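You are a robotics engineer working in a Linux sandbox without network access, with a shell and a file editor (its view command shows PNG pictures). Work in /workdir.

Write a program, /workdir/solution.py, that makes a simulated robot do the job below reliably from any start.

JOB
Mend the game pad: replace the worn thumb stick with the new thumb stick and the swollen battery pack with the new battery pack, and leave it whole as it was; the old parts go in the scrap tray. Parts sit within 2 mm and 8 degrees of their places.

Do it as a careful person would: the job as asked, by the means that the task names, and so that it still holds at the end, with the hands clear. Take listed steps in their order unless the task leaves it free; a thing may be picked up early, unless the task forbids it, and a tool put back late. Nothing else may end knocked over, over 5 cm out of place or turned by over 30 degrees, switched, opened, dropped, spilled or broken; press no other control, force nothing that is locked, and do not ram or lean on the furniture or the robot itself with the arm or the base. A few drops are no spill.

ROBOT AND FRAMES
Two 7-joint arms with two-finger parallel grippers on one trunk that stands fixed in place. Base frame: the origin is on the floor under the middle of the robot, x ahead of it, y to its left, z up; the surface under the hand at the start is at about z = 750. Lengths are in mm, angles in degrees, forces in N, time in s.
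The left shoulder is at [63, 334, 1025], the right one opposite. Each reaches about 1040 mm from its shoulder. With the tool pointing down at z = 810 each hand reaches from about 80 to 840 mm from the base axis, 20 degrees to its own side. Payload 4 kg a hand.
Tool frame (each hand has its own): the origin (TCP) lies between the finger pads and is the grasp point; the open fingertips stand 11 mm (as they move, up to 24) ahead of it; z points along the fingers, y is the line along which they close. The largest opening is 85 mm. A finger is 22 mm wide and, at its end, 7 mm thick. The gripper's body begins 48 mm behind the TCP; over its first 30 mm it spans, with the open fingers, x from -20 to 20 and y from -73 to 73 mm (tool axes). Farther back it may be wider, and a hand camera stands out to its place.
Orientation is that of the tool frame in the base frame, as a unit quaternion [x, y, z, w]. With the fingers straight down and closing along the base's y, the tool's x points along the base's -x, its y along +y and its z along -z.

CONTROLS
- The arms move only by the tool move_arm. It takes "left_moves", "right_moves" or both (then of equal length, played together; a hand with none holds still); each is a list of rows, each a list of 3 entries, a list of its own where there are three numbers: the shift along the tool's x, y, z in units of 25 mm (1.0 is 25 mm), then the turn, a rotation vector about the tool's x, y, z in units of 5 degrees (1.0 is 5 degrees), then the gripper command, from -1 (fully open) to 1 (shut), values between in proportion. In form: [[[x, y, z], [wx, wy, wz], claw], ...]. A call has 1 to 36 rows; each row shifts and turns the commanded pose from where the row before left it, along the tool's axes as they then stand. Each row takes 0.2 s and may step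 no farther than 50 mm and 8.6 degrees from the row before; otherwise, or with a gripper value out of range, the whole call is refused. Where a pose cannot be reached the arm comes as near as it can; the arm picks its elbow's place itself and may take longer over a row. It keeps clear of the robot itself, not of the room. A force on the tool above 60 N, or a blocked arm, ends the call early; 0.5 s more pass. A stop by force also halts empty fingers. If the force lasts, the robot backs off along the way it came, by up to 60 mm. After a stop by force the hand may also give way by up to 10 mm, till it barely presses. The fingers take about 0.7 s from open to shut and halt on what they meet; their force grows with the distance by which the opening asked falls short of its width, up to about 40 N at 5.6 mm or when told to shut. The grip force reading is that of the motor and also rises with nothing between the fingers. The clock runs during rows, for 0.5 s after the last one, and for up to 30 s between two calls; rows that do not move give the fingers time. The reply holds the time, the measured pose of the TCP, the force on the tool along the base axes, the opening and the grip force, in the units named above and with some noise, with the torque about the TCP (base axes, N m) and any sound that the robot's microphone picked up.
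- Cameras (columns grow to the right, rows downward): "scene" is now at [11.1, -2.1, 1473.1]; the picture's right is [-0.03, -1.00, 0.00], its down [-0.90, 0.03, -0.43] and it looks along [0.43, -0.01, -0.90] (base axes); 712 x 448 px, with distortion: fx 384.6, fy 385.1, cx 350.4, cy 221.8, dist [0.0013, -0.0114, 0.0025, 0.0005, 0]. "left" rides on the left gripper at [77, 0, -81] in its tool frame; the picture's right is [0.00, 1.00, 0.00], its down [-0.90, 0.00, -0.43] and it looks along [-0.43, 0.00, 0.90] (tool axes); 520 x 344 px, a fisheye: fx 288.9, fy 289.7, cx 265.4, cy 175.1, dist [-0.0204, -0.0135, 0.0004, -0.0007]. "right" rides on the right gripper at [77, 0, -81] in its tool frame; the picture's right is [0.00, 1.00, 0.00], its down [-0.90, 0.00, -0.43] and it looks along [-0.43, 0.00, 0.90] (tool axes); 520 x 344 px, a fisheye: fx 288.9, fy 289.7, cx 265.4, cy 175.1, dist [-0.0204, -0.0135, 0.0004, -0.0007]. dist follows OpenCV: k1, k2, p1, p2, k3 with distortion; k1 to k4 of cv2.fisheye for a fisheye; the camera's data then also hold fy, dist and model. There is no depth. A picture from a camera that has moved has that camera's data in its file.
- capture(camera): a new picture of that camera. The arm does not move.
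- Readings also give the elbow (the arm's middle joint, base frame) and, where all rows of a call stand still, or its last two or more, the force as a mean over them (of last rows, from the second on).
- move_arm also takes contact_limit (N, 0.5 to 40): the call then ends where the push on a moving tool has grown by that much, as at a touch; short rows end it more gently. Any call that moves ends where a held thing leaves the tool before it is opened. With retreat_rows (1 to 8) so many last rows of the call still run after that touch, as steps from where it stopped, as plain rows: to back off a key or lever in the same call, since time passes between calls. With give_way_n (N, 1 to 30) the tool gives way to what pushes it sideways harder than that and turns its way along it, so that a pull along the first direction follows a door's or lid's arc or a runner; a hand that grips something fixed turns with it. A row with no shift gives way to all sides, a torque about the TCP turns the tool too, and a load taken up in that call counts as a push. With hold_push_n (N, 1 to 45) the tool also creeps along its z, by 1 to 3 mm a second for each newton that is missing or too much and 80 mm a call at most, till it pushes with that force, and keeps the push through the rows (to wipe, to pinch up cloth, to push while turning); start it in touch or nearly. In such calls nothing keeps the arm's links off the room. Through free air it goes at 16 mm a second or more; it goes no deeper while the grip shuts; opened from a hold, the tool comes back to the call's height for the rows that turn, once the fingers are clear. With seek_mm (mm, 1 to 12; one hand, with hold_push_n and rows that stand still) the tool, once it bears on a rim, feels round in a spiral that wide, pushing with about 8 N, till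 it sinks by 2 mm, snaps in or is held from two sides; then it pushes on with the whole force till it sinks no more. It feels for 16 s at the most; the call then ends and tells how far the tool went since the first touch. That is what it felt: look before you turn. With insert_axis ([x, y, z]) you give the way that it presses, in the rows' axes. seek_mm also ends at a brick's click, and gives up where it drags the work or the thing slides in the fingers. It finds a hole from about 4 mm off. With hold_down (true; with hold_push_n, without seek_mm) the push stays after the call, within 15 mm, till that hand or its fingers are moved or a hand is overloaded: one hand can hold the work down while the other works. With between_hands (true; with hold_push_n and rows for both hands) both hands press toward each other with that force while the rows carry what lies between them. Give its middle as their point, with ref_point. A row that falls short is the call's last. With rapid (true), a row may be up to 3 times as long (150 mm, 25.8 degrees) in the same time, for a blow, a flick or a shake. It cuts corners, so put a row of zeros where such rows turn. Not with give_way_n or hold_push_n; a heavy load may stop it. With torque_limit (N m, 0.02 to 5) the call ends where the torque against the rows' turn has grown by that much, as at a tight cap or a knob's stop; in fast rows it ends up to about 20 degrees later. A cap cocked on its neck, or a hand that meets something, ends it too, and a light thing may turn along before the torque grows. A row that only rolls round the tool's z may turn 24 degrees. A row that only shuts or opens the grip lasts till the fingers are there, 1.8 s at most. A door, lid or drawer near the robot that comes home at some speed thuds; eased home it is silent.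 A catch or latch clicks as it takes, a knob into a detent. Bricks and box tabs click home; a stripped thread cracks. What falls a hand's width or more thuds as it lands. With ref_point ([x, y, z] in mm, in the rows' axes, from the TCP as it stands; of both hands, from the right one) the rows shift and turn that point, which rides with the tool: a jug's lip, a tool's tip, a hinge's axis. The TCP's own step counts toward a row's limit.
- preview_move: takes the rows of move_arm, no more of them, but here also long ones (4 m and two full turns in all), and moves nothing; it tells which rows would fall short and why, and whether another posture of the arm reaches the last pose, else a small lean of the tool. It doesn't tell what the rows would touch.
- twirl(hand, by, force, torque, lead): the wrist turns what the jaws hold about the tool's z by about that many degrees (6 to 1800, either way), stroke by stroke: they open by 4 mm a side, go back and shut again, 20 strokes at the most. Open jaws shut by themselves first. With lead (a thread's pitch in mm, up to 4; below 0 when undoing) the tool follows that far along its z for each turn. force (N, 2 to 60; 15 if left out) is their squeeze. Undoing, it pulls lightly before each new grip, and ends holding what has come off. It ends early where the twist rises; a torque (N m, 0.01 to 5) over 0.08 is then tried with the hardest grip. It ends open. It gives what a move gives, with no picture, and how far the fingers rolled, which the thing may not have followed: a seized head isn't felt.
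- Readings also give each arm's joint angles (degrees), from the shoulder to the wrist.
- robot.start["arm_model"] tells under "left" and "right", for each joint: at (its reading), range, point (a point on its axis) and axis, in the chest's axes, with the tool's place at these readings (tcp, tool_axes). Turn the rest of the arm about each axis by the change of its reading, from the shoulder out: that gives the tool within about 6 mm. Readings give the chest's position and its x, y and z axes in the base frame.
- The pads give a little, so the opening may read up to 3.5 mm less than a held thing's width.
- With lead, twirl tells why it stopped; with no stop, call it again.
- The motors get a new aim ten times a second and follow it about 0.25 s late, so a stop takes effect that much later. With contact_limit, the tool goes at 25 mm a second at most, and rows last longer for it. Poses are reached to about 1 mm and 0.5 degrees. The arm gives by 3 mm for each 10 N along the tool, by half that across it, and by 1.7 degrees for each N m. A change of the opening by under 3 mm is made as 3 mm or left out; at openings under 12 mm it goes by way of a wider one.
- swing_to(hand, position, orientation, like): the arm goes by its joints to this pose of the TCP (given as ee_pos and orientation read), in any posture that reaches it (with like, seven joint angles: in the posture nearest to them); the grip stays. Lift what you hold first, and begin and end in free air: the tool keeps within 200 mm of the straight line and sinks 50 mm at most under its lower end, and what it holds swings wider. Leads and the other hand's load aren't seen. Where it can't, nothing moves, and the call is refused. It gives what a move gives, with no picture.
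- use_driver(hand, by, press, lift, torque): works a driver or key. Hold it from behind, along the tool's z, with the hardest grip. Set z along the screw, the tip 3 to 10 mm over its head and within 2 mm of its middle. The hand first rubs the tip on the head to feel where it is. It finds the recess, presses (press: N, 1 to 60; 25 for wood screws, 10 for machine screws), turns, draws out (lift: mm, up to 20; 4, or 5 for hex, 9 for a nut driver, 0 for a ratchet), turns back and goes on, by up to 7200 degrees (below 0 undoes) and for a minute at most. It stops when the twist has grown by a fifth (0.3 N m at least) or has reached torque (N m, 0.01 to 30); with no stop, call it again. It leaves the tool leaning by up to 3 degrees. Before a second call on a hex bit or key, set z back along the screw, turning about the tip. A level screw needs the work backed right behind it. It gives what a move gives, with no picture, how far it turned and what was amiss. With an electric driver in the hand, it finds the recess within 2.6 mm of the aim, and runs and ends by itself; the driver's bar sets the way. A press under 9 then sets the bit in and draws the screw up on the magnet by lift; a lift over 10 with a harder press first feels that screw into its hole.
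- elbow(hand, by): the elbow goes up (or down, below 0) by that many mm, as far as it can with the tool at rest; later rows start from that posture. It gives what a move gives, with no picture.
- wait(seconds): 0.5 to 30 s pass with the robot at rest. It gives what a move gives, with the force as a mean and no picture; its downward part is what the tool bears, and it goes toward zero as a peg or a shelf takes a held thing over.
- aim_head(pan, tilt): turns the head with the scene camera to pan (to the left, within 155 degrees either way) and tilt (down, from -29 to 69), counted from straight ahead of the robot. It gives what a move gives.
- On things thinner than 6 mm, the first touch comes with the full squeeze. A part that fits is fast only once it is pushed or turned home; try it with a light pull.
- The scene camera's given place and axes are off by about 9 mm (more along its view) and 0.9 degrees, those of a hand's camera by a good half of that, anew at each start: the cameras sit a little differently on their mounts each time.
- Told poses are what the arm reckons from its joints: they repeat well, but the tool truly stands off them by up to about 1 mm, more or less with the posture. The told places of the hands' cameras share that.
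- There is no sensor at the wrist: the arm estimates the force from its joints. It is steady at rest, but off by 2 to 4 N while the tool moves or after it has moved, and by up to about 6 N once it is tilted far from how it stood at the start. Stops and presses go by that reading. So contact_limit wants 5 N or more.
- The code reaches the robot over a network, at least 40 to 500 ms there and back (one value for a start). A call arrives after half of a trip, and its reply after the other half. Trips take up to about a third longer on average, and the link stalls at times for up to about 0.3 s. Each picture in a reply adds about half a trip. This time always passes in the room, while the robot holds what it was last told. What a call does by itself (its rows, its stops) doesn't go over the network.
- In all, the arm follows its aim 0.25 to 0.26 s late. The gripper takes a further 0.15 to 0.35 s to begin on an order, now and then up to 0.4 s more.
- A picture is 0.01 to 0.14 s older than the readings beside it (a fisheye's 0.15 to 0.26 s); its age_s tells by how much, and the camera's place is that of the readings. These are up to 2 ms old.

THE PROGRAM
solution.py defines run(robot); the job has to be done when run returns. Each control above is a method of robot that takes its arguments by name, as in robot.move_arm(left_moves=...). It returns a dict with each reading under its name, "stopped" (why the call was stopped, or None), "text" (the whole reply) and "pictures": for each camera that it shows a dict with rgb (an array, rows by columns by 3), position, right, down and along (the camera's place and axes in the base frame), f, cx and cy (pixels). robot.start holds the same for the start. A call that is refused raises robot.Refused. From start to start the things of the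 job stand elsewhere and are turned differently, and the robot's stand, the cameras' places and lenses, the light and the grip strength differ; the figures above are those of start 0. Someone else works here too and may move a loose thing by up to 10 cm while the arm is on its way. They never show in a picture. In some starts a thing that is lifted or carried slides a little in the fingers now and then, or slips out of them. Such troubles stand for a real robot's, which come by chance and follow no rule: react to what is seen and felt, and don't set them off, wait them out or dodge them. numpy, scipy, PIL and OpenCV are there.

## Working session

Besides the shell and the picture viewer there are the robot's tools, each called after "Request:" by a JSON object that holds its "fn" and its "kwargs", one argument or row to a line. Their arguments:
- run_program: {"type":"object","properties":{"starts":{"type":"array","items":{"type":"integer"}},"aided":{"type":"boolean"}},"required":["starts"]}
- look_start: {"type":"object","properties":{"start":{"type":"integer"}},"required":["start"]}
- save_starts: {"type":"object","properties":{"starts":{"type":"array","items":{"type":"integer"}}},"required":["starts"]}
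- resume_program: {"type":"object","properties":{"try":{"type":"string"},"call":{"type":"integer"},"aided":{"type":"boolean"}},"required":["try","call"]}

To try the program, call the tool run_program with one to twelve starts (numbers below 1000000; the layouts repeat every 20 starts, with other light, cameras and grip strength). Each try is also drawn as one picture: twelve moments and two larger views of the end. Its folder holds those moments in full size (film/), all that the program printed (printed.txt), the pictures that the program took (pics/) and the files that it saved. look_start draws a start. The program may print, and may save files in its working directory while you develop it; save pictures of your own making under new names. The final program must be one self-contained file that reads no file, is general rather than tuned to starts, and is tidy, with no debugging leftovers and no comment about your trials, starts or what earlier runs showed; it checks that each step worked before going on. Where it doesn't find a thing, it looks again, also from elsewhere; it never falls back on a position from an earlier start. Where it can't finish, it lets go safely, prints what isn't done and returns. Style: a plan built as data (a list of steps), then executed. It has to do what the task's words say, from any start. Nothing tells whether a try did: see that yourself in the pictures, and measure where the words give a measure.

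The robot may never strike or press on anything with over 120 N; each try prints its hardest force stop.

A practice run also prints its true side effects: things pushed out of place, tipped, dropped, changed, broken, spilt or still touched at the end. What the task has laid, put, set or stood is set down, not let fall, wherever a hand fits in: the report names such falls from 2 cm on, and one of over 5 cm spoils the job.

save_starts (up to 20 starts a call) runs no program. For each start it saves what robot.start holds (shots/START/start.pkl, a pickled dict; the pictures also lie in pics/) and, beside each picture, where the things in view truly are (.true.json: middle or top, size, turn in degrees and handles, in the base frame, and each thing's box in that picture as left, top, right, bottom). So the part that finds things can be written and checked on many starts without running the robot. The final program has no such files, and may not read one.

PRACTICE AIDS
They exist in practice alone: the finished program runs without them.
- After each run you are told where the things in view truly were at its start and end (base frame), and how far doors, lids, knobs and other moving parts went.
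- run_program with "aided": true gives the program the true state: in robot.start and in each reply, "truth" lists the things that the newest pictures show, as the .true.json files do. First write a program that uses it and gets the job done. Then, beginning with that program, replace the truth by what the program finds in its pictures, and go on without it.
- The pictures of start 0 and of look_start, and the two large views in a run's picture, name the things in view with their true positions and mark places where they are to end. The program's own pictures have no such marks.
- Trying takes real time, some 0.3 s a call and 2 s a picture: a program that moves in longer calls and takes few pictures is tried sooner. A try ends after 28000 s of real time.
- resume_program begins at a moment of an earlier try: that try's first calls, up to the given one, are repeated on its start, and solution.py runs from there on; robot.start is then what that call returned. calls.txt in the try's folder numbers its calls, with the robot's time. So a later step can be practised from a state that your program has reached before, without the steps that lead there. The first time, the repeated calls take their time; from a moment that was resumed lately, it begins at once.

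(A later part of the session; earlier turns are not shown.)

View /workdir/dev/m.png

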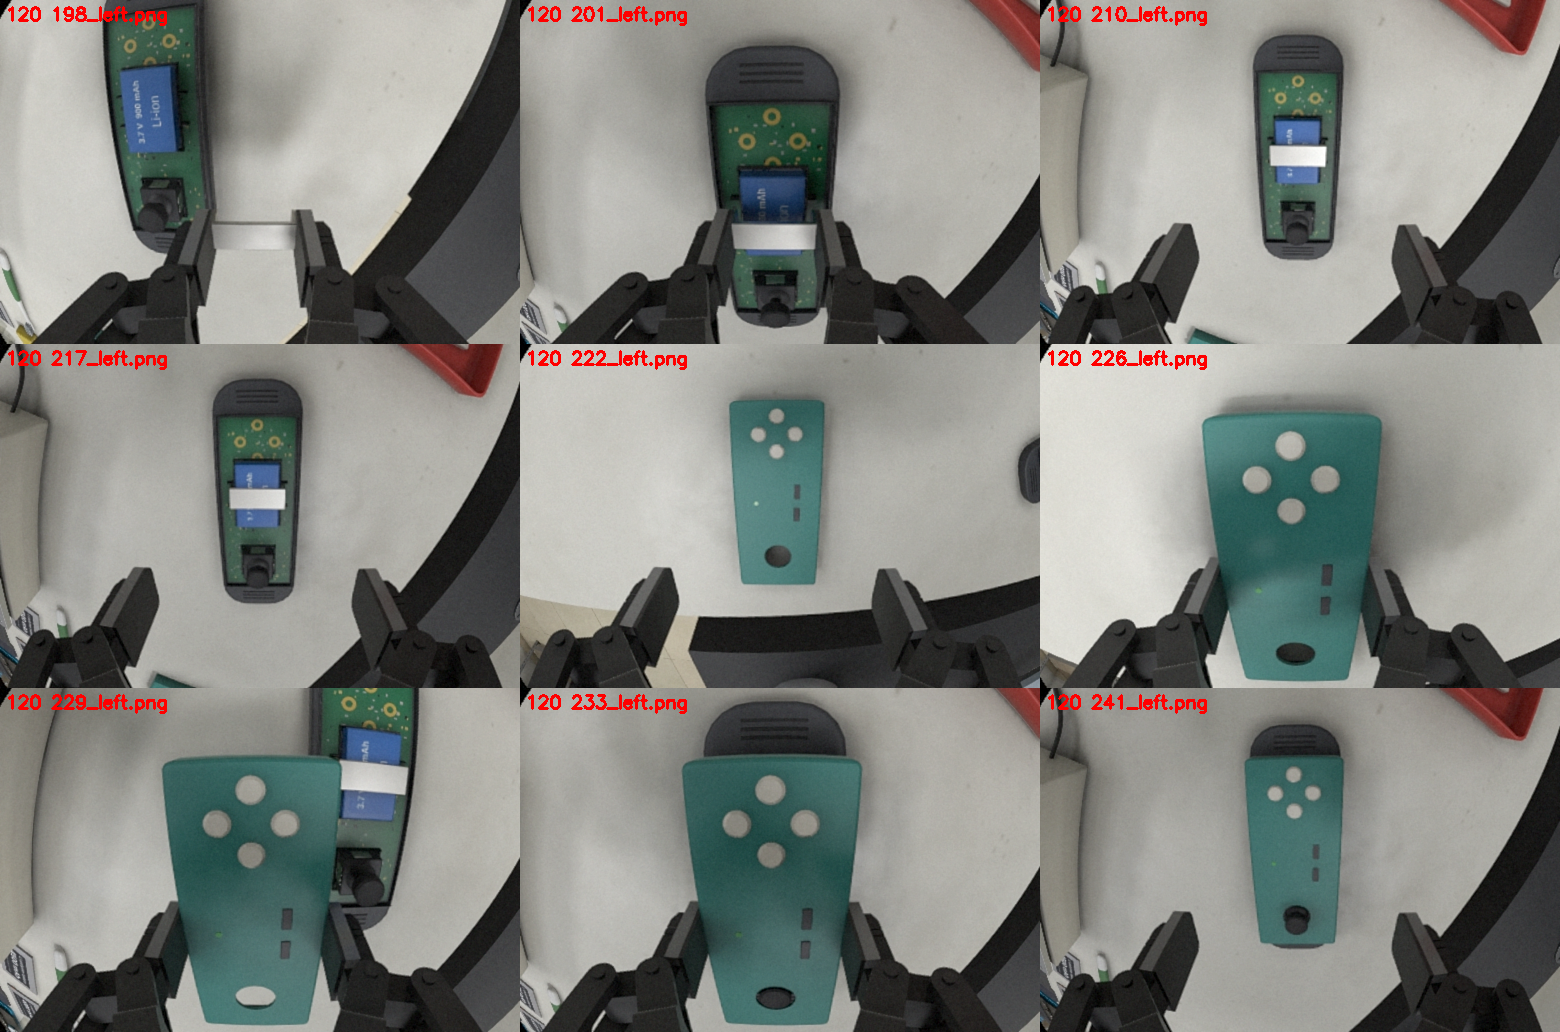

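```bash
cd /workdir; cat > dev/lastopen.py <<'E'
import sys,glob,cv2,numpy as np
ims=[]
for d in sorted(glob.glob(f'/workdir/runs/{sys.argv[1]}')):
    fs=sorted(glob.glob(d+'/pics/*_left.png'))
    pick=None
    for f in fs[::-1]:
        im=cv2.imread(f); h,w=im.shape[:2]
        x=im.astype('f4'); wht=np.percentile(x.reshape(-1,3),80,axis=0); x=x/wht
        hsv=cv2.cvtColor(x.astype('f4'),cv2.COLOR_BGR2HSV)
        c=hsv[int(h*.25):int(h*.6),int(w*.44):int(w*.56)]
        blue=((abs(c[...,0]-216)<14)&(c[...,1]>.35)&(c[...,2]>.3)).mean()
        teal=((abs(hsv[...,0]-171)<10)&(hsv[...,1]>.3)&(hsv[...,2]>.3)).mean()
        if blue>.08 and teal<.08: pick=f;break
    for f in (pick,fs[-1]):
        im=cv2.imread(f); h,w=im.shape[:2]; im=im[int(h*.05):int(h*.82),int(w*.37):int(w*.63)]
        im=cv2.resize(im,(200,392),interpolation=cv2.INTER_CUBIC); im=(255*(im/255)**.75).astype('u1')
        cv2.putText(im,d.split('start')[-1]+' '+f.split('/')[-1][:3],(5,16),0,.55,(0,0,255),2); ims.append(im)
cols=8
h=max(i.shape[0] for i in ims); w=max(i.shape[1] for i in ims)
W=np.zeros((-(-len(ims)//cols)*h,cols*w,3),'u1')
for k,i in enumerate(ims): W[k//cols*h:k//cols*h+i.shape[0],k%cols*w:k%cols*w+i.shape[1]]=i
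cv2.imwrite('/workdir/dev/m.png',W)
E
python3 dev/lastopen.py '024_*'; for d in runs/024_*; do echo $d; cat $d/printed.txt; done
```

```text
runs/024_start120
The game pad is mended.
runs/024_start141
The game pad is mended.
runs/024_start162
The game pad is mended.
runs/024_start183
The game pad is mended.
runs/024_start204
The game pad is mended.
runs/024_start225
put the face shell back: the face shell has slid in the fingers
The game pad is mended.
runs/024_start246
The game pad is mended.
runs/024_start267
put the face shell back: the face shell has slid in the fingers
The game pad is mended.
runs/024_start288
The game pad is mended.
runs/024_start309
fit the new thumb stick: the fingers missed the new thumb stick
The game pad is mended.
```

View /workdir/dev/m.png

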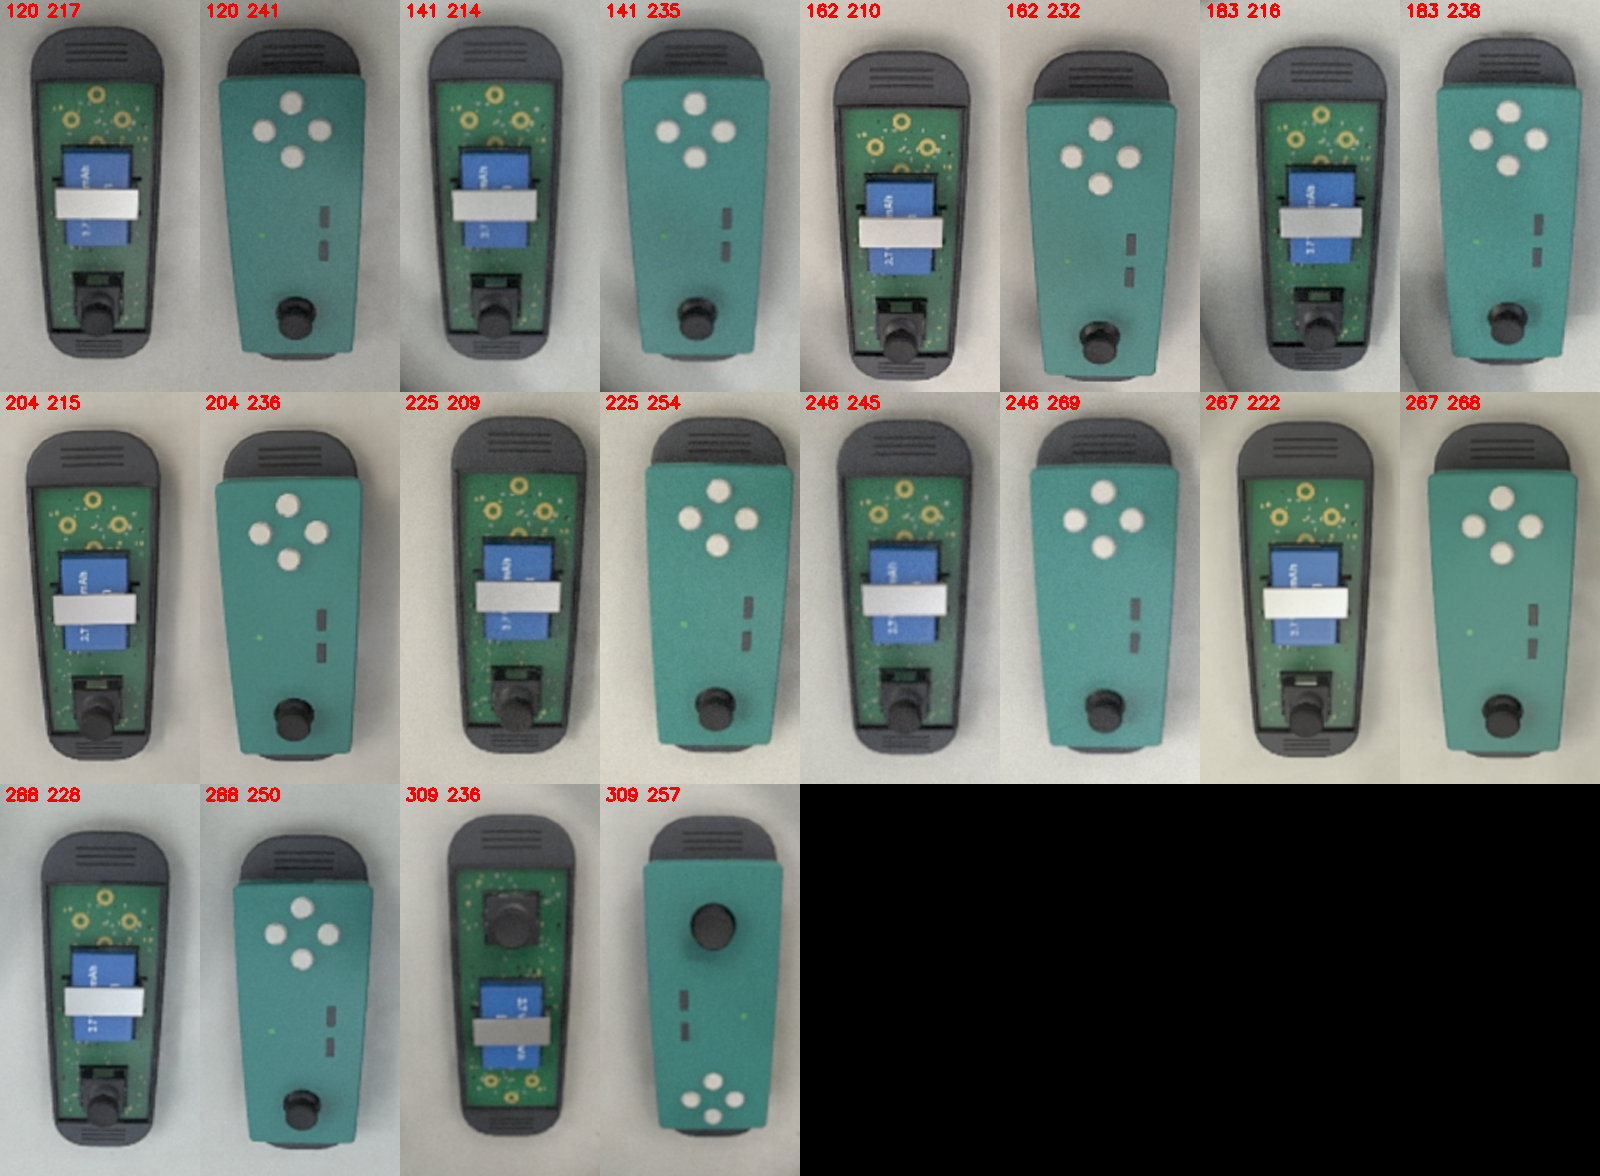

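Request:
{"fn": "run_program", "kwargs": {
  "starts": [330,351,372,393,414,435,456,477,498,519]
}}

```text
start 330: the program ran to its end; ended at 459 s after 209 calls; force stops 0; side effects: none; picture: runs/025_start330/film.png
truly, at the start (base frame, mm): game pad body middle [382.0, 30.0, 759.0], turned -48.0 degrees; battery pack middle [325.0, 155.0, 754.0], turned 7.0 degrees; thumb stick middle [354.0, 251.0, 763.0], turned 159.0 degrees; face shell middle [382.0, 30.0, 772.0], turned -48.0 degrees; worn thumb stick middle [354.0, 61.0, 777.0], turned -48.0 degrees; scrap tray top [350.0, -155.0, 754.0], turned -90.0 degrees; toothbrush middle [545.0, 360.0, 758.0], turned 94.0 degrees; heating plate middle [640.0, 150.0, 790.0], turned 90.0 degrees; heating plate plug middle [555.0, -130.0, 783.0], turned 90.0 degrees; spare battery middle [630.0, 355.0, 752.0], turned 85.0 degrees; scrap tray middle [350.0, -155.0, 764.0], turned -90.0 degrees; cleaning sponge middle [550.0, 500.0, 761.0]; spare battery middle [635.0, 480.0, 752.0], turned 94.0 degrees; heating plate cord middle [662.0, -65.0, 762.0]; small plastic cup middle [648.0, 550.0, 770.0], turned 90.0 degrees; alcohol pad tin middle [555.0, 595.0, 757.0], turned 90.0 degrees
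truly, at the end (base frame, mm): game pad body middle [378.0, 30.0, 759.0], turned -50.0 degrees; thumb stick middle [352.0, 62.0, 777.0], turned 130.0 degrees; face shell middle [378.0, 30.0, 772.0], turned -50.0 degrees; worn thumb stick middle [375.0, -155.0, 767.0], turned -9.0 degrees; swollen battery pack middle [328.0, -156.0, 758.0], turned -61.0 degrees; scrap tray top [350.0, -155.0, 754.0], turned -90.0 degrees; cleaning sponge middle [550.0, 500.0, 761.0]; alcohol pad tin middle [555.0, 595.0, 757.0], turned 90.0 degrees; toothbrush middle [545.0, 360.0, 758.0], turned 94.0 degrees; lid middle [638.0, 677.0, 860.0], turned -90.0 degrees; spare battery middle [635.0, 480.0, 752.0], turned 94.0 degrees; small plastic cup middle [648.0, 550.0, 770.0], turned 90.0 degrees; big plastic cup middle [650.0, 611.0, 785.0], turned 90.0 degrees; alcohol bottle middle [638.0, 677.0, 806.0], turned -90.0 degrees; scrap tray middle [350.0, -155.0, 764.0], turned -90.0 degrees; spare battery middle [630.0, 355.0, 752.0], turned 85.0 degrees
The game pad is mended.

start 351: the program ran to its end; ended at 517 s after 214 calls; force stops 0; side effects: none; picture: runs/025_start351/film.png
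truly, at the start (base frame, mm): game pad body middle [438.0, 58.0, 759.0], turned -136.0 degrees; battery pack middle [497.0, 211.0, 754.0], turned -35.0 degrees; thumb stick middle [397.0, 269.0, 763.0], turned -10.0 degrees; face shell middle [438.0, 58.0, 772.0], turned -136.0 degrees; worn thumb stick middle [467.0, 86.0, 777.0], turned -136.0 degrees; scrap tray top [350.0, -155.0, 754.0], turned -90.0 degrees; heating plate plug middle [555.0, -130.0, 783.0], turned 90.0 degrees; heating plate cord middle [662.0, -65.0, 762.0]; scrap tray middle [350.0, -155.0, 764.0], turned -90.0 degrees; toothbrush middle [545.0, 360.0, 758.0], turned 94.0 degrees; spare battery middle [630.0, 355.0, 752.0], turned 85.0 degrees; cleaning sponge middle [550.0, 500.0, 761.0]; spare battery middle [635.0, 480.0, 752.0], turned 94.0 degrees; heating plate middle [640.0, 150.0, 790.0], turned 90.0 degrees; small plastic cup middle [648.0, 550.0, 770.0], turned 90.0 degrees; alcohol pad tin middle [555.0, 595.0, 757.0], turned 90.0 degrees
truly, at the end (base frame, mm): game pad body middle [433.0, 51.0, 759.0], turned -136.0 degrees; thumb stick middle [462.0, 79.0, 777.0], turned 44.0 degrees; face shell middle [433.0, 51.0, 772.0], turned -136.0 degrees; worn thumb stick middle [377.0, -154.0, 767.0], turned -165.0 degrees; swollen battery pack middle [328.0, -157.0, 758.0], turned -172.0 degrees; scrap tray top [350.0, -155.0, 754.0], turned -90.0 degrees; cleaning sponge middle [550.0, 500.0, 761.0]; alcohol pad tin middle [555.0, 595.0, 757.0], turned 90.0 degrees; toothbrush middle [545.0, 360.0, 758.0], turned 94.0 degrees; lid middle [638.0, 677.0, 860.0], turned -90.0 degrees; spare battery middle [635.0, 480.0, 752.0], turned 94.0 degrees; small plastic cup middle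 [648.0, 550.0, 770.0], turned 90.0 degrees; big plastic cup middle [650.0, 611.0, 785.0], turned 90.0 degrees; alcohol bottle middle [638.0, 677.0, 806.0], turned -90.0 degrees; scrap tray middle [350.0, -155.0, 764.0], turned -90.0 degrees; spare battery middle [630.0, 355.0, 752.0], turned 85.0 degrees
The game pad is mended.

start 372: the program ran to its end; ended at 447 s after 218 calls; force stops 0; side effects: none; picture: runs/025_start372/film.png
truly, at the start (base frame, mm): game pad body middle [434.0, 38.0, 759.0], turned -122.0 degrees; battery pack middle [284.0, 188.0, 754.0], turned -88.0 degrees; thumb stick middle [347.0, 245.0, 763.0], turned 50.0 degrees; face shell middle [434.0, 38.0, 772.0], turned -122.0 degrees; worn thumb stick middle [456.0, 73.0, 777.0], turned -122.0 degrees; scrap tray top [300.0, -155.0, 754.0], turned -90.0 degrees; toothbrush middle [495.0, 360.0, 758.0], turned 94.0 degrees; spare battery middle [580.0, 355.0, 752.0], turned 85.0 degrees; heating plate middle [590.0, 150.0, 790.0], turned 90.0 degrees; spare battery middle [585.0, 480.0, 752.0], turned 94.0 degrees; cleaning sponge middle [500.0, 500.0, 761.0]; heating plate plug middle [505.0, -130.0, 783.0], turned 90.0 degrees; small plastic cup middle [598.0, 550.0, 770.0], turned 90.0 degrees; scrap tray middle [300.0, -155.0, 764.0], turned -90.0 degrees; job sheet middle [786.0, 360.0, 752.0], its own corners [[845.0, 295.0, 750.0], [866.0, 397.0, 752.0], [728.0, 425.0, 752.0], [707.0, 323.0, 752.0]], 100% lying open; alcohol pad tin middle [505.0, 595.0, 757.0], turned 90.0 degrees
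truly, at the end (base frame, mm): game pad body middle [430.0, 34.0, 759.0], turned -121.0 degrees; thumb stick middle [451.0, 69.0, 777.0], turned -31.0 degrees; face shell middle [430.0, 34.0, 772.0], turned -121.0 degrees; worn thumb stick middle [327.0, -155.0, 767.0], turned -163.0 degrees; swollen battery pack middle [276.0, -155.0, 758.0], turned -152.0 degrees; scrap tray top [298.0, -156.0, 754.0], turned -90.0 degrees; cleaning sponge middle [500.0, 500.0, 761.0]; alcohol pad tin middle [505.0, 595.0, 757.0], turned 90.0 degrees; toothbrush middle [495.0, 360.0, 758.0], turned 94.0 degrees; lid middle [588.0, 677.0, 860.0], turned -90.0 degrees; spare battery middle [585.0, 480.0, 752.0], turned 94.0 degrees; small plastic cup middle [598.0, 550.0, 770.0], turned 90.0 degrees; big plastic cup middle [600.0, 611.0, 785.0], turned 90.0 degrees; alcohol bottle middle [588.0, 677.0, 806.0], turned -90.0 degrees; spare battery middle [580.0, 355.0, 752.0], turned 85.0 degrees; lid middle [602.0, 736.0, 831.0], turned -90.0 degrees
scrap the swollen battery pack: the swollen battery pack has slipped
The game pad is mended.

start 393: the program ran to its end; ended at 507 s after 247 calls; force stops 0; side effects: none; picture: runs/025_start393/film.png
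truly, at the start (base frame, mm): game pad body middle [421.0, -30.0, 759.0], turned -132.0 degrees; battery pack middle [501.0, 104.0, 754.0], turned 163.0 degrees; thumb stick middle [422.0, 162.0, 763.0], turned -30.0 degrees; face shell middle [421.0, -30.0, 772.0], turned -132.0 degrees; worn thumb stick middle [448.0, 0.0, 777.0], turned -132.0 degrees; scrap tray top [350.0, -205.0, 754.0], turned -90.0 degrees; heating plate plug middle [555.0, -180.0, 783.0], turned 90.0 degrees; scrap tray middle [350.0, -205.0, 764.0], turned -90.0 degrees; heating plate cord middle [662.0, -115.0, 762.0]; heating plate middle [640.0, 100.0, 790.0], turned 90.0 degrees; toothbrush middle [545.0, 310.0, 758.0], turned 94.0 degrees; spare battery middle [630.0, 305.0, 752.0], turned 85.0 degrees
truly, at the end (base frame, mm): game pad body middle [417.0, -33.0, 759.0], turned -132.0 degrees; thumb stick middle [445.0, -3.0, 776.0], turned 138.0 degrees; face shell middle [417.0, -33.0, 772.0], turned -132.0 degrees; worn thumb stick middle [325.0, -205.0, 767.0], turned -154.0 degrees; swollen battery pack middle [374.0, -206.0, 758.0], turned -128.0 degrees; scrap tray top [350.0, -205.0, 754.0], turned -90.0 degrees; cleaning sponge middle [550.0, 450.0, 761.0]; alcohol pad tin middle [555.0, 545.0, 757.0], turned 90.0 degrees; lid middle [638.0, 627.0, 860.0], turned -90.0 degrees; scrap tray middle [350.0, -205.0, 764.0], turned -90.0 degrees; toothbrush middle [545.0, 310.0, 758.0], turned 94.0 degrees; alcohol bottle middle [638.0, 627.0, 806.0], turned -90.0 degrees; big plastic cup middle [650.0, 561.0, 785.0], turned 90.0 degrees; small plastic cup middle [648.0, 500.0, 770.0], turned 90.0 degrees; spare battery middle [635.0, 430.0, 752.0], turned 94.0 degrees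; lid middle [652.0, 686.0, 831.0], turned -90.0 degrees
fit the new thumb stick: the game pad body is not where it was
fit the new battery pack: the fingers missed the new battery pack
The game pad is mended.

start 414: the program ran to its end; ended at 457 s after 209 calls; force stops 0; side effects: none; picture: runs/025_start414/film.png
truly, at the start (base frame, mm): game pad body middle [295.0, -68.0, 759.0], turned -104.0 degrees; battery pack middle [326.0, 206.0, 754.0], turned -84.0 degrees; thumb stick middle [298.0, 70.0, 763.0], turned 72.0 degrees; face shell middle [295.0, -68.0, 772.0], turned -104.0 degrees; worn thumb stick middle [305.0, -28.0, 777.0], turned -104.0 degrees; scrap tray top [300.0, -255.0, 754.0], turned -90.0 degrees; heating plate middle [590.0, 50.0, 790.0], turned 90.0 degrees; heating plate plug middle [505.0, -230.0, 783.0], turned 90.0 degrees; toothbrush middle [495.0, 260.0, 758.0], turned 94.0 degrees; spare battery middle [580.0, 255.0, 752.0], turned 85.0 degrees; heating plate cord middle [612.0, -165.0, 762.0]; scrap tray middle [300.0, -255.0, 764.0], turned -90.0 degrees; spare battery middle [585.0, 380.0, 752.0], turned 94.0 degrees; cleaning sponge middle [500.0, 400.0, 761.0]; job sheet middle [786.0, 260.0, 752.0], its own corners [[845.0, 195.0, 750.0], [865.0, 298.0, 752.0], [728.0, 326.0, 752.0], [707.0, 223.0, 752.0]], 100% lying open; mobile phone middle [830.0, 90.0, 754.0], turned 98.0 degrees
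truly, at the end (base frame, mm): game pad body middle [295.0, -70.0, 759.0], turned -104.0 degrees; thumb stick middle [305.0, -30.0, 777.0], turned 76.0 degrees; face shell middle [295.0, -70.0, 772.0], turned -104.0 degrees; worn thumb stick middle [326.0, -255.0, 767.0], turned -119.0 degrees; swollen battery pack middle [277.0, -258.0, 758.0], turned -110.0 degrees; scrap tray top [300.0, -255.0, 754.0], turned -90.0 degrees; alcohol pad tin middle [505.0, 495.0, 757.0], turned 90.0 degrees; lid middle [588.0, 577.0, 860.0], turned -90.0 degrees; cleaning sponge middle [500.0, 400.0, 761.0]; scrap tray middle [300.0, -255.0, 764.0], turned -90.0 degrees; alcohol bottle middle [588.0, 577.0, 806.0], turned -90.0 degrees; lid middle [602.0, 636.0, 831.0], turned -90.0 degrees; big plastic cup middle [600.0, 511.0, 785.0], turned 90.0 degrees; small plastic cup middle [598.0, 450.0, 770.0], turned 90.0 degrees; flux bottle middle [602.0, 636.0, 791.0], turned -90.0 degrees; spare battery middle [585.0, 380.0, 752.0], turned 94.0 degrees
The game pad is mended.

start 435: the program ran to its end; ended at 452 s after 216 calls; force stops 0; side effects: none; picture: runs/025_start435/film.png
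truly, at the start (base frame, mm): game pad body middle [469.0, 88.0, 759.0], turned -41.0 degrees; battery pack middle [296.0, 311.0, 754.0], turned -121.0 degrees; thumb stick middle [418.0, 225.0, 763.0], turned -176.0 degrees; face shell middle [469.0, 88.0, 772.0], turned -41.0 degrees; worn thumb stick middle [438.0, 115.0, 777.0], turned -41.0 degrees; scrap tray top [350.0, -105.0, 754.0], turned -90.0 degrees; heating plate plug middle [555.0, -80.0, 783.0], turned 90.0 degrees; scrap tray middle [350.0, -105.0, 764.0], turned -90.0 degrees; toothbrush middle [545.0, 410.0, 758.0], turned 94.0 degrees; heating plate middle [640.0, 200.0, 790.0], turned 90.0 degrees; spare battery middle [630.0, 405.0, 752.0], turned 85.0 degrees; heating plate cord middle [662.0, -15.0, 762.0]; cleaning sponge middle [550.0, 550.0, 761.0]; spare battery middle [635.0, 530.0, 752.0], turned 94.0 degrees
truly, at the end (base frame, mm): game pad body middle [462.0, 85.0, 759.0], turned -43.0 degrees; thumb stick middle [432.0, 113.0, 777.0], turned -133.0 degrees; face shell middle [462.0, 85.0, 772.0], turned -43.0 degrees; worn thumb stick middle [376.0, -105.0, 767.0], turned -7.0 degrees; swollen battery pack middle [330.0, -106.0, 758.0], turned -77.0 degrees; scrap tray top [350.0, -105.0, 754.0], turned -90.0 degrees; cleaning sponge middle [550.0, 550.0, 761.0]; toothbrush middle [545.0, 410.0, 758.0], turned 94.0 degrees; alcohol pad tin middle [555.0, 645.0, 757.0], turned 90.0 degrees; spare battery middle [635.0, 530.0, 752.0], turned 94.0 degrees; spare battery middle [630.0, 405.0, 752.0], turned 85.0 degrees; lid middle [638.0, 727.0, 860.0], turned -90.0 degrees; small plastic cup middle [648.0, 600.0, 770.0], turned 90.0 degrees; big plastic cup middle [650.0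, 661.0, 785.0], turned 90.0 degrees
The game pad is mended.

start 456: the program ran to its end; ended at 476 s after 201 calls; force stops 0; side effects: none; picture: runs/025_start456/film.png
truly, at the start (base frame, mm): game pad body middle [344.0, 73.0, 759.0], turned -137.0 degrees; battery pack middle [496.0, 244.0, 754.0], turned 26.0 degrees; thumb stick middle [329.0, 222.0, 763.0], turned 82.0 degrees; face shell middle [344.0, 73.0, 772.0], turned -137.0 degrees; worn thumb stick middle [374.0, 101.0, 777.0], turned -137.0 degrees; scrap tray top [350.0, -105.0, 754.0], turned -90.0 degrees; heating plate plug middle [555.0, -80.0, 783.0], turned 90.0 degrees; toothbrush middle [545.0, 410.0, 758.0], turned 94.0 degrees; spare battery middle [630.0, 405.0, 752.0], turned 85.0 degrees; heating plate middle [640.0, 200.0, 790.0], turned 90.0 degrees; heating plate cord middle [662.0, -15.0, 762.0]; scrap tray middle [350.0, -105.0, 764.0], turned -90.0 degrees; cleaning sponge middle [550.0, 550.0, 761.0]; spare battery middle [635.0, 530.0, 752.0], turned 94.0 degrees; small plastic cup middle [648.0, 600.0, 770.0], turned 90.0 degrees; alcohol pad tin middle [555.0, 645.0, 757.0], turned 90.0 degrees
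truly, at the end (base frame, mm): game pad body middle [344.0, 71.0, 759.0], turned -137.0 degrees; thumb stick middle [373.0, 99.0, 777.0], turned -137.0 degrees; face shell middle [344.0, 71.0, 772.0], turned -137.0 degrees; worn thumb stick middle [324.0, -105.0, 767.0], turned -158.0 degrees; swollen battery pack middle [373.0, -105.0, 758.0], turned 175.0 degrees; scrap tray top [350.0, -105.0, 754.0], turned -90.0 degrees; cleaning sponge middle [550.0, 550.0, 761.0]; toothbrush middle [545.0, 410.0, 758.0], turned 94.0 degrees; alcohol pad tin middle [555.0, 645.0, 757.0], turned 90.0 degrees; spare battery middle [635.0, 530.0, 752.0], turned 94.0 degrees; spare battery middle [630.0, 405.0, 752.0], turned 85.0 degrees; lid middle [638.0, 727.0, 860.0], turned -90.0 degrees; small plastic cup middle [648.0, 600.0, 770.0], turned 90.0 degrees; big plastic cup middle [650.0, 661.0, 785.0], turned 90.0 degrees; alcohol bottle middle [638.0, 727.0, 806.0], turned -90.0 degrees
The game pad is mended.

start 477: the program ran to its end; ended at 455 s after 209 calls; force stops 0; side effects: none; picture: runs/025_start477/film.png
truly, at the start (base frame, mm): game pad body middle [440.0, 143.0, 759.0], turned -83.0 degrees; battery pack middle [355.0, 212.0, 754.0], turned -80.0 degrees; thumb stick middle [418.0, 302.0, 763.0], turned 173.0 degrees; face shell middle [440.0, 143.0, 772.0], turned -83.0 degrees; worn thumb stick middle [435.0, 183.0, 777.0], turned -83.0 degrees; scrap tray top [350.0, -105.0, 754.0], turned -90.0 degrees; cleaning sponge middle [550.0, 550.0, 761.0]; toothbrush middle [545.0, 410.0, 758.0], turned 94.0 degrees; spare battery middle [630.0, 405.0, 752.0], turned 85.0 degrees; spare battery middle [635.0, 530.0, 752.0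], turned 94.0 degrees; scrap tray middle [350.0, -105.0, 764.0], turned -90.0 degrees; alcohol pad tin middle [555.0, 645.0, 757.0], turned 90.0 degrees; small plastic cup middle [648.0, 600.0, 770.0], turned 90.0 degrees; heating plate plug middle [555.0, -80.0, 783.0], turned 90.0 degrees; lid middle [638.0, 727.0, 860.0], turned -90.0 degrees; big plastic cup middle [650.0, 661.0, 785.0], turned 90.0 degrees
truly, at the end (base frame, mm): game pad body middle [435.0, 138.0, 759.0], turned -85.0 degrees; thumb stick middle [431.0, 178.0, 777.0], turned 96.0 degrees; face shell middle [435.0, 138.0, 772.0], turned -85.0 degrees; worn thumb stick middle [376.0, -105.0, 767.0], turned -129.0 degrees; swollen battery pack middle [328.0, -107.0, 758.0], turned -94.0 degrees; scrap tray top [350.0, -105.0, 754.0], turned -90.0 degrees; cleaning sponge middle [550.0, 550.0, 761.0]; toothbrush middle [545.0, 410.0, 758.0], turned 94.0 degrees; alcohol pad tin middle [555.0, 645.0, 757.0], turned 90.0 degrees; spare battery middle [635.0, 530.0, 752.0], turned 94.0 degrees; lid middle [638.0, 727.0, 860.0], turned -90.0 degrees; spare battery middle [630.0, 405.0, 752.0], turned 85.0 degrees; small plastic cup middle [648.0, 600.0, 770.0], turned 90.0 degrees; big plastic cup middle [650.0, 661.0, 785.0], turned 90.0 degrees; alcohol bottle middle [638.0, 727.0, 806.0], turned -90.0 degrees
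The game pad is mended.

start 498: the program ran to its end; ended at 418 s after 201 calls; force stops 0; side effects: none; picture: runs/025_start498/film.png
truly, at the start (base frame, mm): game pad body middle [488.0, 92.0, 759.0], turned -83.0 degrees; battery pack middle [311.0, 217.0, 754.0], turned -170.0 degrees; thumb stick middle [390.0, 176.0, 763.0], turned -131.0 degrees; face shell middle [488.0, 92.0, 772.0], turned -83.0 degrees; worn thumb stick middle [483.0, 132.0, 777.0], turned -83.0 degrees; scrap tray top [350.0, -205.0, 754.0], turned -90.0 degrees; heating plate plug middle [555.0, -180.0, 783.0], turned 90.0 degrees; toothbrush middle [545.0, 310.0, 758.0], turned 94.0 degrees; scrap tray middle [350.0, -205.0, 764.0], turned -90.0 degrees; cleaning sponge middle [550.0, 450.0, 761.0]; spare battery middle [630.0, 305.0, 752.0], turned 85.0 degrees; heating plate cord middle [662.0, -115.0, 762.0]; spare battery middle [635.0, 430.0, 752.0], turned 94.0 degrees; heating plate middle [640.0, 100.0, 790.0], turned 90.0 degrees; alcohol pad tin middle [555.0, 545.0, 757.0], turned 90.0 degrees; small plastic cup middle [648.0, 500.0, 770.0], turned 90.0 degrees
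truly, at the end (base frame, mm): game pad body middle [484.0, 89.0, 759.0], turned -85.0 degrees; thumb stick middle [480.0, 130.0, 777.0], turned -174.0 degrees; face shell middle [484.0, 89.0, 772.0], turned -85.0 degrees; worn thumb stick middle [376.0, -204.0, 767.0], turned -129.0 degrees; swollen battery pack middle [327.0, -208.0, 758.0], turned -107.0 degrees; scrap tray top [350.0, -205.0, 754.0], turned -90.0 degrees; cleaning sponge middle [550.0, 450.0, 761.0]; alcohol pad tin middle [555.0, 545.0, 757.0], turned 90.0 degrees; lid middle [638.0, 627.0, 860.0], turned -90.0 degrees; scrap tray middle [350.0, -205.0, 764.0], turned -90.0 degrees; toothbrush middle [545.0, 310.0, 758.0], turned 94.0 degrees; alcohol bottle middle [638.0, 627.0, 806.0], turned -90.0 degrees; big plastic cup middle [650.0, 561.0, 785.0], turned 90.0 degrees; small plastic cup middle [648.0, 500.0, 770.0], turned 90.0 degrees; spare battery middle [635.0, 430.0, 752.0], turned 94.0 degrees; lid middle [652.0, 686.0, 831.0], turned -90.0 degrees
The game pad is mended.

start 519: the program ran to its end; ended at 611 s after 269 calls; force stops 0; side effects: none; picture: runs/025_start519/film.png
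truly, at the start (base frame, mm): game pad body middle [357.0, 70.0, 759.0], turned -123.0 degrees; battery pack middle [359.0, 288.0, 754.0], turned -10.0 degrees; thumb stick middle [343.0, 219.0, 763.0], turned -153.0 degrees; face shell middle [357.0, 70.0, 772.0], turned -123.0 degrees; worn thumb stick middle [379.0, 104.0, 777.0], turned -123.0 degrees; scrap tray top [350.0, -105.0, 754.0], turned -90.0 degrees; heating plate plug middle [555.0, -80.0, 783.0], turned 90.0 degrees; scrap tray middle [350.0, -105.0, 764.0], turned -90.0 degrees; toothbrush middle [545.0, 410.0, 758.0], turned 94.0 degrees; heating plate middle [640.0, 200.0, 790.0], turned 90.0 degrees; heating plate cord middle [662.0, -15.0, 762.0]; spare battery middle [630.0, 405.0, 752.0], turned 85.0 degrees; cleaning sponge middle [550.0, 550.0, 761.0]; spare battery middle [635.0, 530.0, 752.0], turned 94.0 degrees
truly, at the end (base frame, mm): game pad body middle [356.0, 65.0, 759.0], turned -123.0 degrees; thumb stick middle [379.0, 99.0, 777.0], turned 147.0 degrees; face shell middle [356.0, 65.0, 772.0], turned -123.0 degrees; worn thumb stick middle [376.0, -105.0, 767.0], turned -144.0 degrees; swollen battery pack middle [328.0, -106.0, 758.0], turned -118.0 degrees; scrap tray top [350.0, -105.0, 754.0], turned -90.0 degrees; cleaning sponge middle [550.0, 550.0, 761.0]; toothbrush middle [545.0, 410.0, 758.0], turned 94.0 degrees; alcohol pad tin middle [555.0, 645.0, 757.0], turned 90.0 degrees; spare battery middle [635.0, 530.0, 752.0], turned 94.0 degrees; spare battery middle [630.0, 405.0, 752.0], turned 85.0 degrees; lid middle [638.0, 727.0, 860.0], turned -90.0 degrees; small plastic cup middle [648.0, 600.0, 770.0], turned 90.0 degrees; big plastic cup middle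 [650.0, 661.0, 785.0], turned 90.0 degrees; alcohol bottle middle [638.0, 727.0, 806.0], turned -90.0 degrees
fit the new battery pack: the new battery pack has slipped
The game pad is mended.
```

```bash
cd /workdir; python3 dev/lastopen.py '025_*'
```

```text
(no output)
```

View /workdir/dev/m.png

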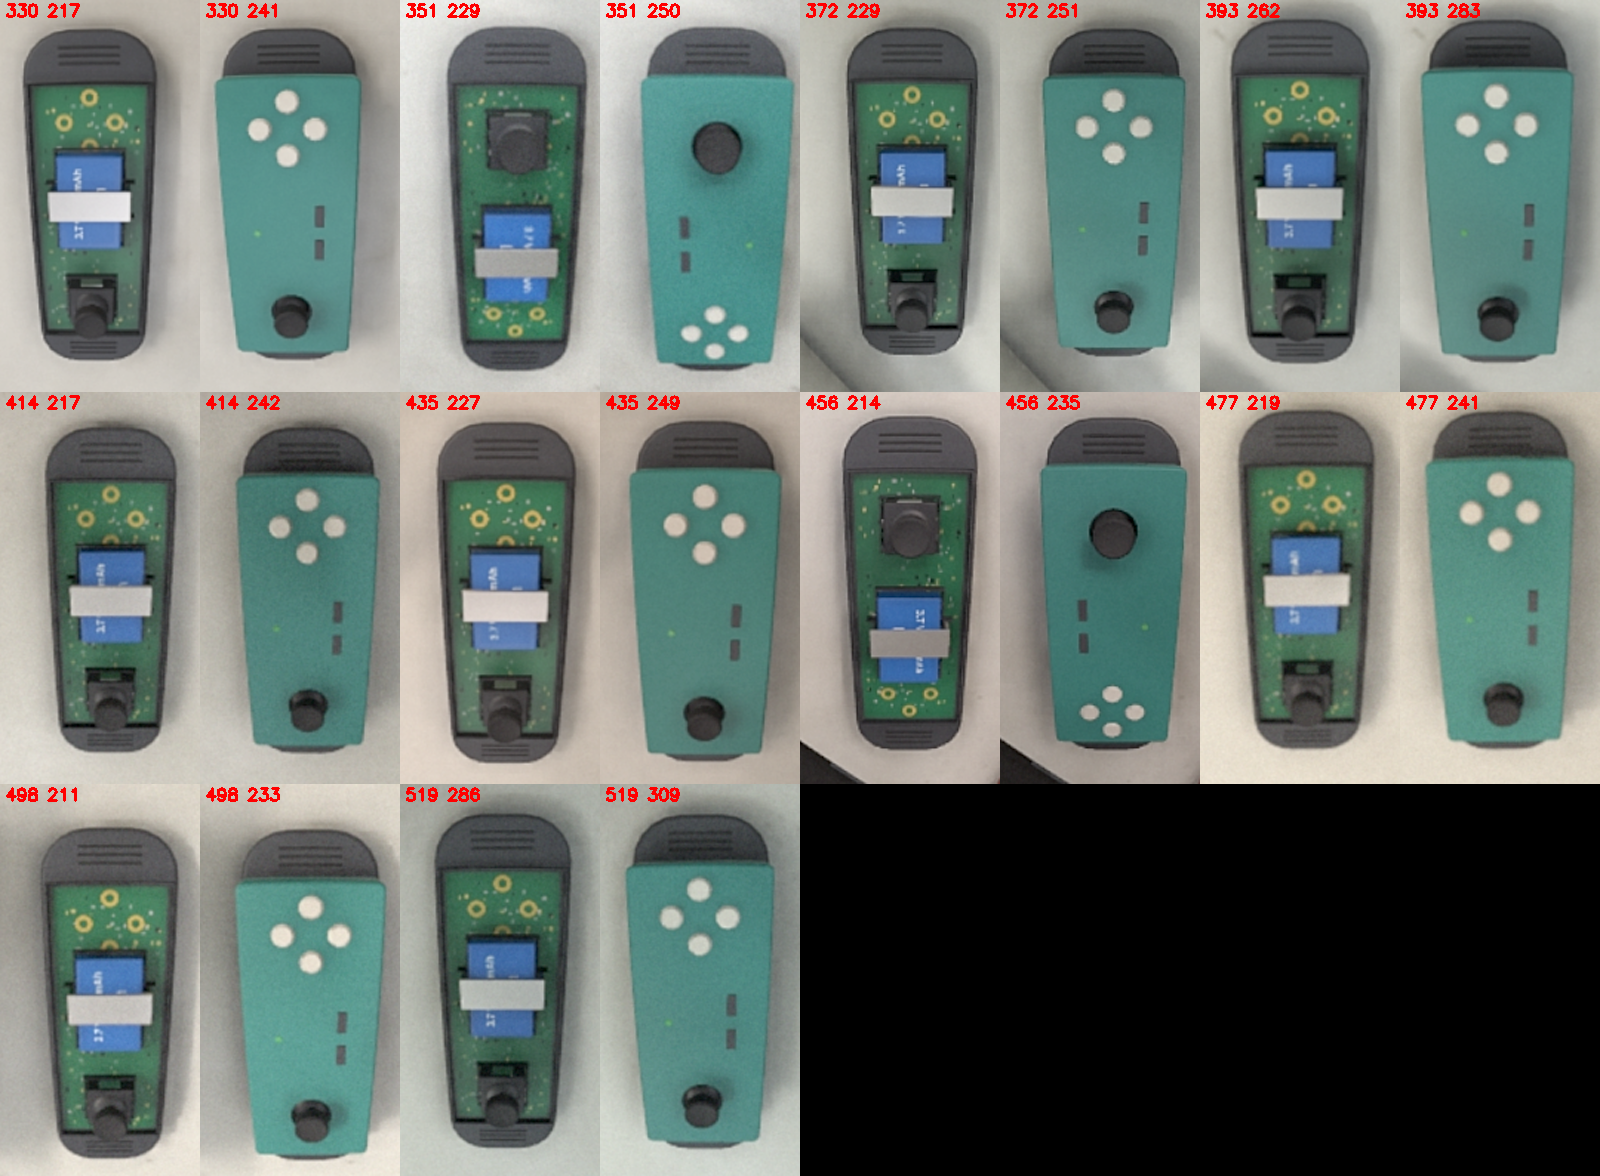

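```bash
cd /workdir; cat dev/p3_things.py | head -150
```

```text
# ---------------------------------------------------------------- the things

BENCH_HEIGHT = 750.0    # nominal; measured when a hand's camera is calibrated
BOARD = 13.0            # height of the circuit board and of the ledges over the body's foot
LEDGE_X = 80.0          # where the holding fingertip bears on the body
TRAY_FLOOR = 4.0
UP = (0, 0, 1)


@dataclass(eq=False)
class Thing:
    """A thing's frame has its origin in the middle of its foot; the fingers close along its y."""
    name: str
    size: tuple
    colour: str                 # by which it stands out on the bench, if it does
    solids: list
    symmetry: float = 180.0     # the turn after which its outline is the same
    seat_x: float = 0.0         # its place along the body
    push: float = 0.0           # the force that drives it home; 0 if it lies loose
    paints: tuple = ()          # the colours of its solids of layer 0 and of layer 1
    details: tuple = ()         # further solids, too faint or too seldom seen for an outline fit
    most_tilt: float = 180.0    # that needs to be tried after a fall

    @property
    def faint(self):
        """Whether it has much the colour of the bench."""
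        return self.paints == ("pale",)

    @property
    def seat(self):
        return level(self.seat_x, 0, BOARD)

    @property
    def seat_symmetry(self):
        """Only the sticks may go in turned; the rest goes in the way round that it was."""
        return 90 if self.symmetry == 90 else 360

    @cached_property
    def corners(self):
        return block(*self.size[:2], 0, self.size[2])

    @cached_property
    def points(self):
        return np.concatenate([solid.points for solid in (*self.solids, *self.details)])

    def middle(self, pose):
        return apply(pose, (0, 0, self.size[2] / 2))

    def turns(self, tilt_step, step):
        """The ways that it can be turned."""
        for tilt in np.arange(0, self.most_tilt + 1, tilt_step):
            count = max(1, round(360 / step * np.sin(np.radians(tilt))))
            for way, spin in product(np.arange(count) * 360 / count, np.arange(0, self.symmetry, step)):
                yield level(yaw=way) @ frame(turn=(0, tilt, 0)) @ level(yaw=spin)


def stick_solids(colour, contacts):
    solids = [Solid(block(21.8, 21.8, 0, 10.4), colour), Solid(disc(6, 11, 21)),
              Solid(disc(16, 20, 26.7, bevel=1), colour)]
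    for side in (level(yaw=yaw) for yaw in range(0, 360, 90)):
        solids.append(Solid(apply(side, block(0, 10.3, 2.2, 9.2, x=11.1)), contacts, 1, side[:3, 0]))
    return solids


def socket_solids(x, length, width):
    return [Solid(wall, "dark", 1) for way in (-0.5, 0.5) for wall in (
        block(1.4, width + 1.4, BOARD, 15.3, x=x + way * length),
        block(length + 1.4, 1.4, BOARD, 15.3, x=x, y=way * width))]


BUTTONS = [(58, 0), (47, 11), (47, -11), (36, 0)]
BODY = Thing("game pad body", (176, 58, 18), "green", [
    Solid(np.r_[block(176, 58, 6, BOARD, 20, 2.2), block(176, 58, -6, 0, 20, 2.7) * [1, 1, -1]], "dark"),
    Solid(block(132, 54, BOARD, 15.7), "dark"),
    *[Solid(disc(7.4, 13.2, 13.2, x=x, y=y), "gold", 1) for x, y in BUTTONS[:3]],
    *socket_solids(-41, 24.3, 24.3), *socket_solids(12, 46.3, 30.3)], symmetry=360)
SHELL = Thing("face shell", (136, 58, 17), "teal", [
    Solid(block(136, 58, 0, 15.5, 3.2, 1.9), "teal"),
    *[Solid(disc(8.8, 15.5, 17, bevel=0.8, x=x, y=y), "light", 1) for x, y in BUTTONS],
    *[Solid(block(10, 4, 15.4, 15.5, x=x, y=-13), "dark", 2) for x in (-8, 8)]],
    symmetry=360, push=30, paints=("teal", "pale"), most_tilt=45)
CLAMP = Thing(
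    "battery clamp", (14, 35.6, 11), "", [Solid(block(13.8, 35.4, 10.5, 10.9), "any")],
    seat_x=12, push=30, paints=("pale",),
    details=[Solid(block(13.8, 1.4, 0, 10.9, y=y), "any") for y in (-17, 17)])
WORN_STICK = Thing(
    "worn thumb stick", (22, 22, 27), "", stick_solids("any", "rust"),
    symmetry=90, seat_x=-41, push=30, paints=("beige", "rust"),
    details=[Solid(disc(15, 10.4, 12)), Solid(disc(9, 26.8, 26.8), facing=UP)])
NEW_STICK = Thing(
    "new thumb stick", (22, 22, 27), "dark", stick_solids("dark", "light"),
    symmetry=90, seat_x=-41, push=30, paints=("black", "pale"))
SWOLLEN_PACK = Thing(
    "swollen battery pack", (44, 28, 9), "",
    [Solid(np.r_[block(43.4, 27.4, 7.5, 8.5, 2), block(34, 18, 0, 0)], "any")],
    seat_x=12, paints=("pale",), most_tilt=70)
NEW_PACK = Thing(
    "new battery pack", (44, 28, 9), "blue", [Solid(block(43.7, 27.8, 0, 9.1, 1, 0.8), "blue")],
    seat_x=12, paints=("blue",), most_tilt=90)
PACK_OVER = frame((0, 0, 9), (0, 180, 0))
OLD_PARTS = (WORN_STICK, SWOLLEN_PACK)
TRAY = Thing("scrap tray", (125, 100, 28), "red",
             [Solid(np.r_[block(125, 100, 25, 28, 10, 1.5), block(119, 94, 0, 0, 10)], "red")])


def moved(solids, pose, layer=0, outlined=True):
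    """Solids at a pose, as part of a larger model."""
    return [Solid(apply(pose, s.points), s.colour if outlined else "", s.layer + layer,
                  None if s.facing is None else pose[:3, :3] @ s.facing) for s in solids]


def pad_solids(seated):
    """The model of the pad with these parts in it."""
    if SHELL in seated:
        cap = Solid(disc(17, 30, 40, x=NEW_STICK.seat_x), layer=5)
        return BODY.solids[:1] + moved(SHELL.solids, SHELL.seat, 2) + [cap]
    return BODY.solids + [s for part in seated for s in moved(part.solids, part.seat, 2, False)]


def read_label(view, pose):
    """The pack's pose with the label for its top, reading along x; the upper line is the longer."""
    back, front = sorted((pose, pose @ PACK_OVER), key=lambda face: apply(inv(face), view.pose[:3, 3])[2])
    if view.tool is not None and mean_over(view, view.colour("ink"), front @ level(z=9), 30, 18) < 0.08:
        return back
    ink = [sum(mean_over(view, view.colour("light"), front @ level(x, y, 9), 7, 5) for x in (-13, 13))
           for y in (5.5, -5.5)]
    return front if ink[0] >= ink[1] else front @ level(yaw=180)


def looks_like(view, part, pose):
    """Whether the middle of a part's top has its colour."""
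    length, width, tall = part.size
    return mean_over(view, view.colour(part.paints[0]), pose @ level(z=tall), length / 2, width / 2) > 0.35


def sits_at(view, part, seat):
    """Whether a part shows in its seat. The black stick has no outline in its black socket."""
    if part is NEW_STICK:
        return looks_like(view, part, seat)
    match = fit([view], part.solids, seat, LYING, (6, 3, 2))
    return match.score > 0.55 and distance(match.pose, seat) < 1.6 and angle_between(match.pose, seat) < 4


def detect(view, thing, height, solids=None, colour=None, hints=()):
    """All fair matches of a thing that stands at this height in the view, the best first."""
    length, width, tall = thing.size
    colour = colour or thing.colour
    guesses = blobs(view, colour, height + tall / 2, min(length, 136) * width) if colour else ()
    turns = {90: (0, 30, 60), 180: (0,), 360: (0, 180)}[thing.symmetry]
    matches = []
```

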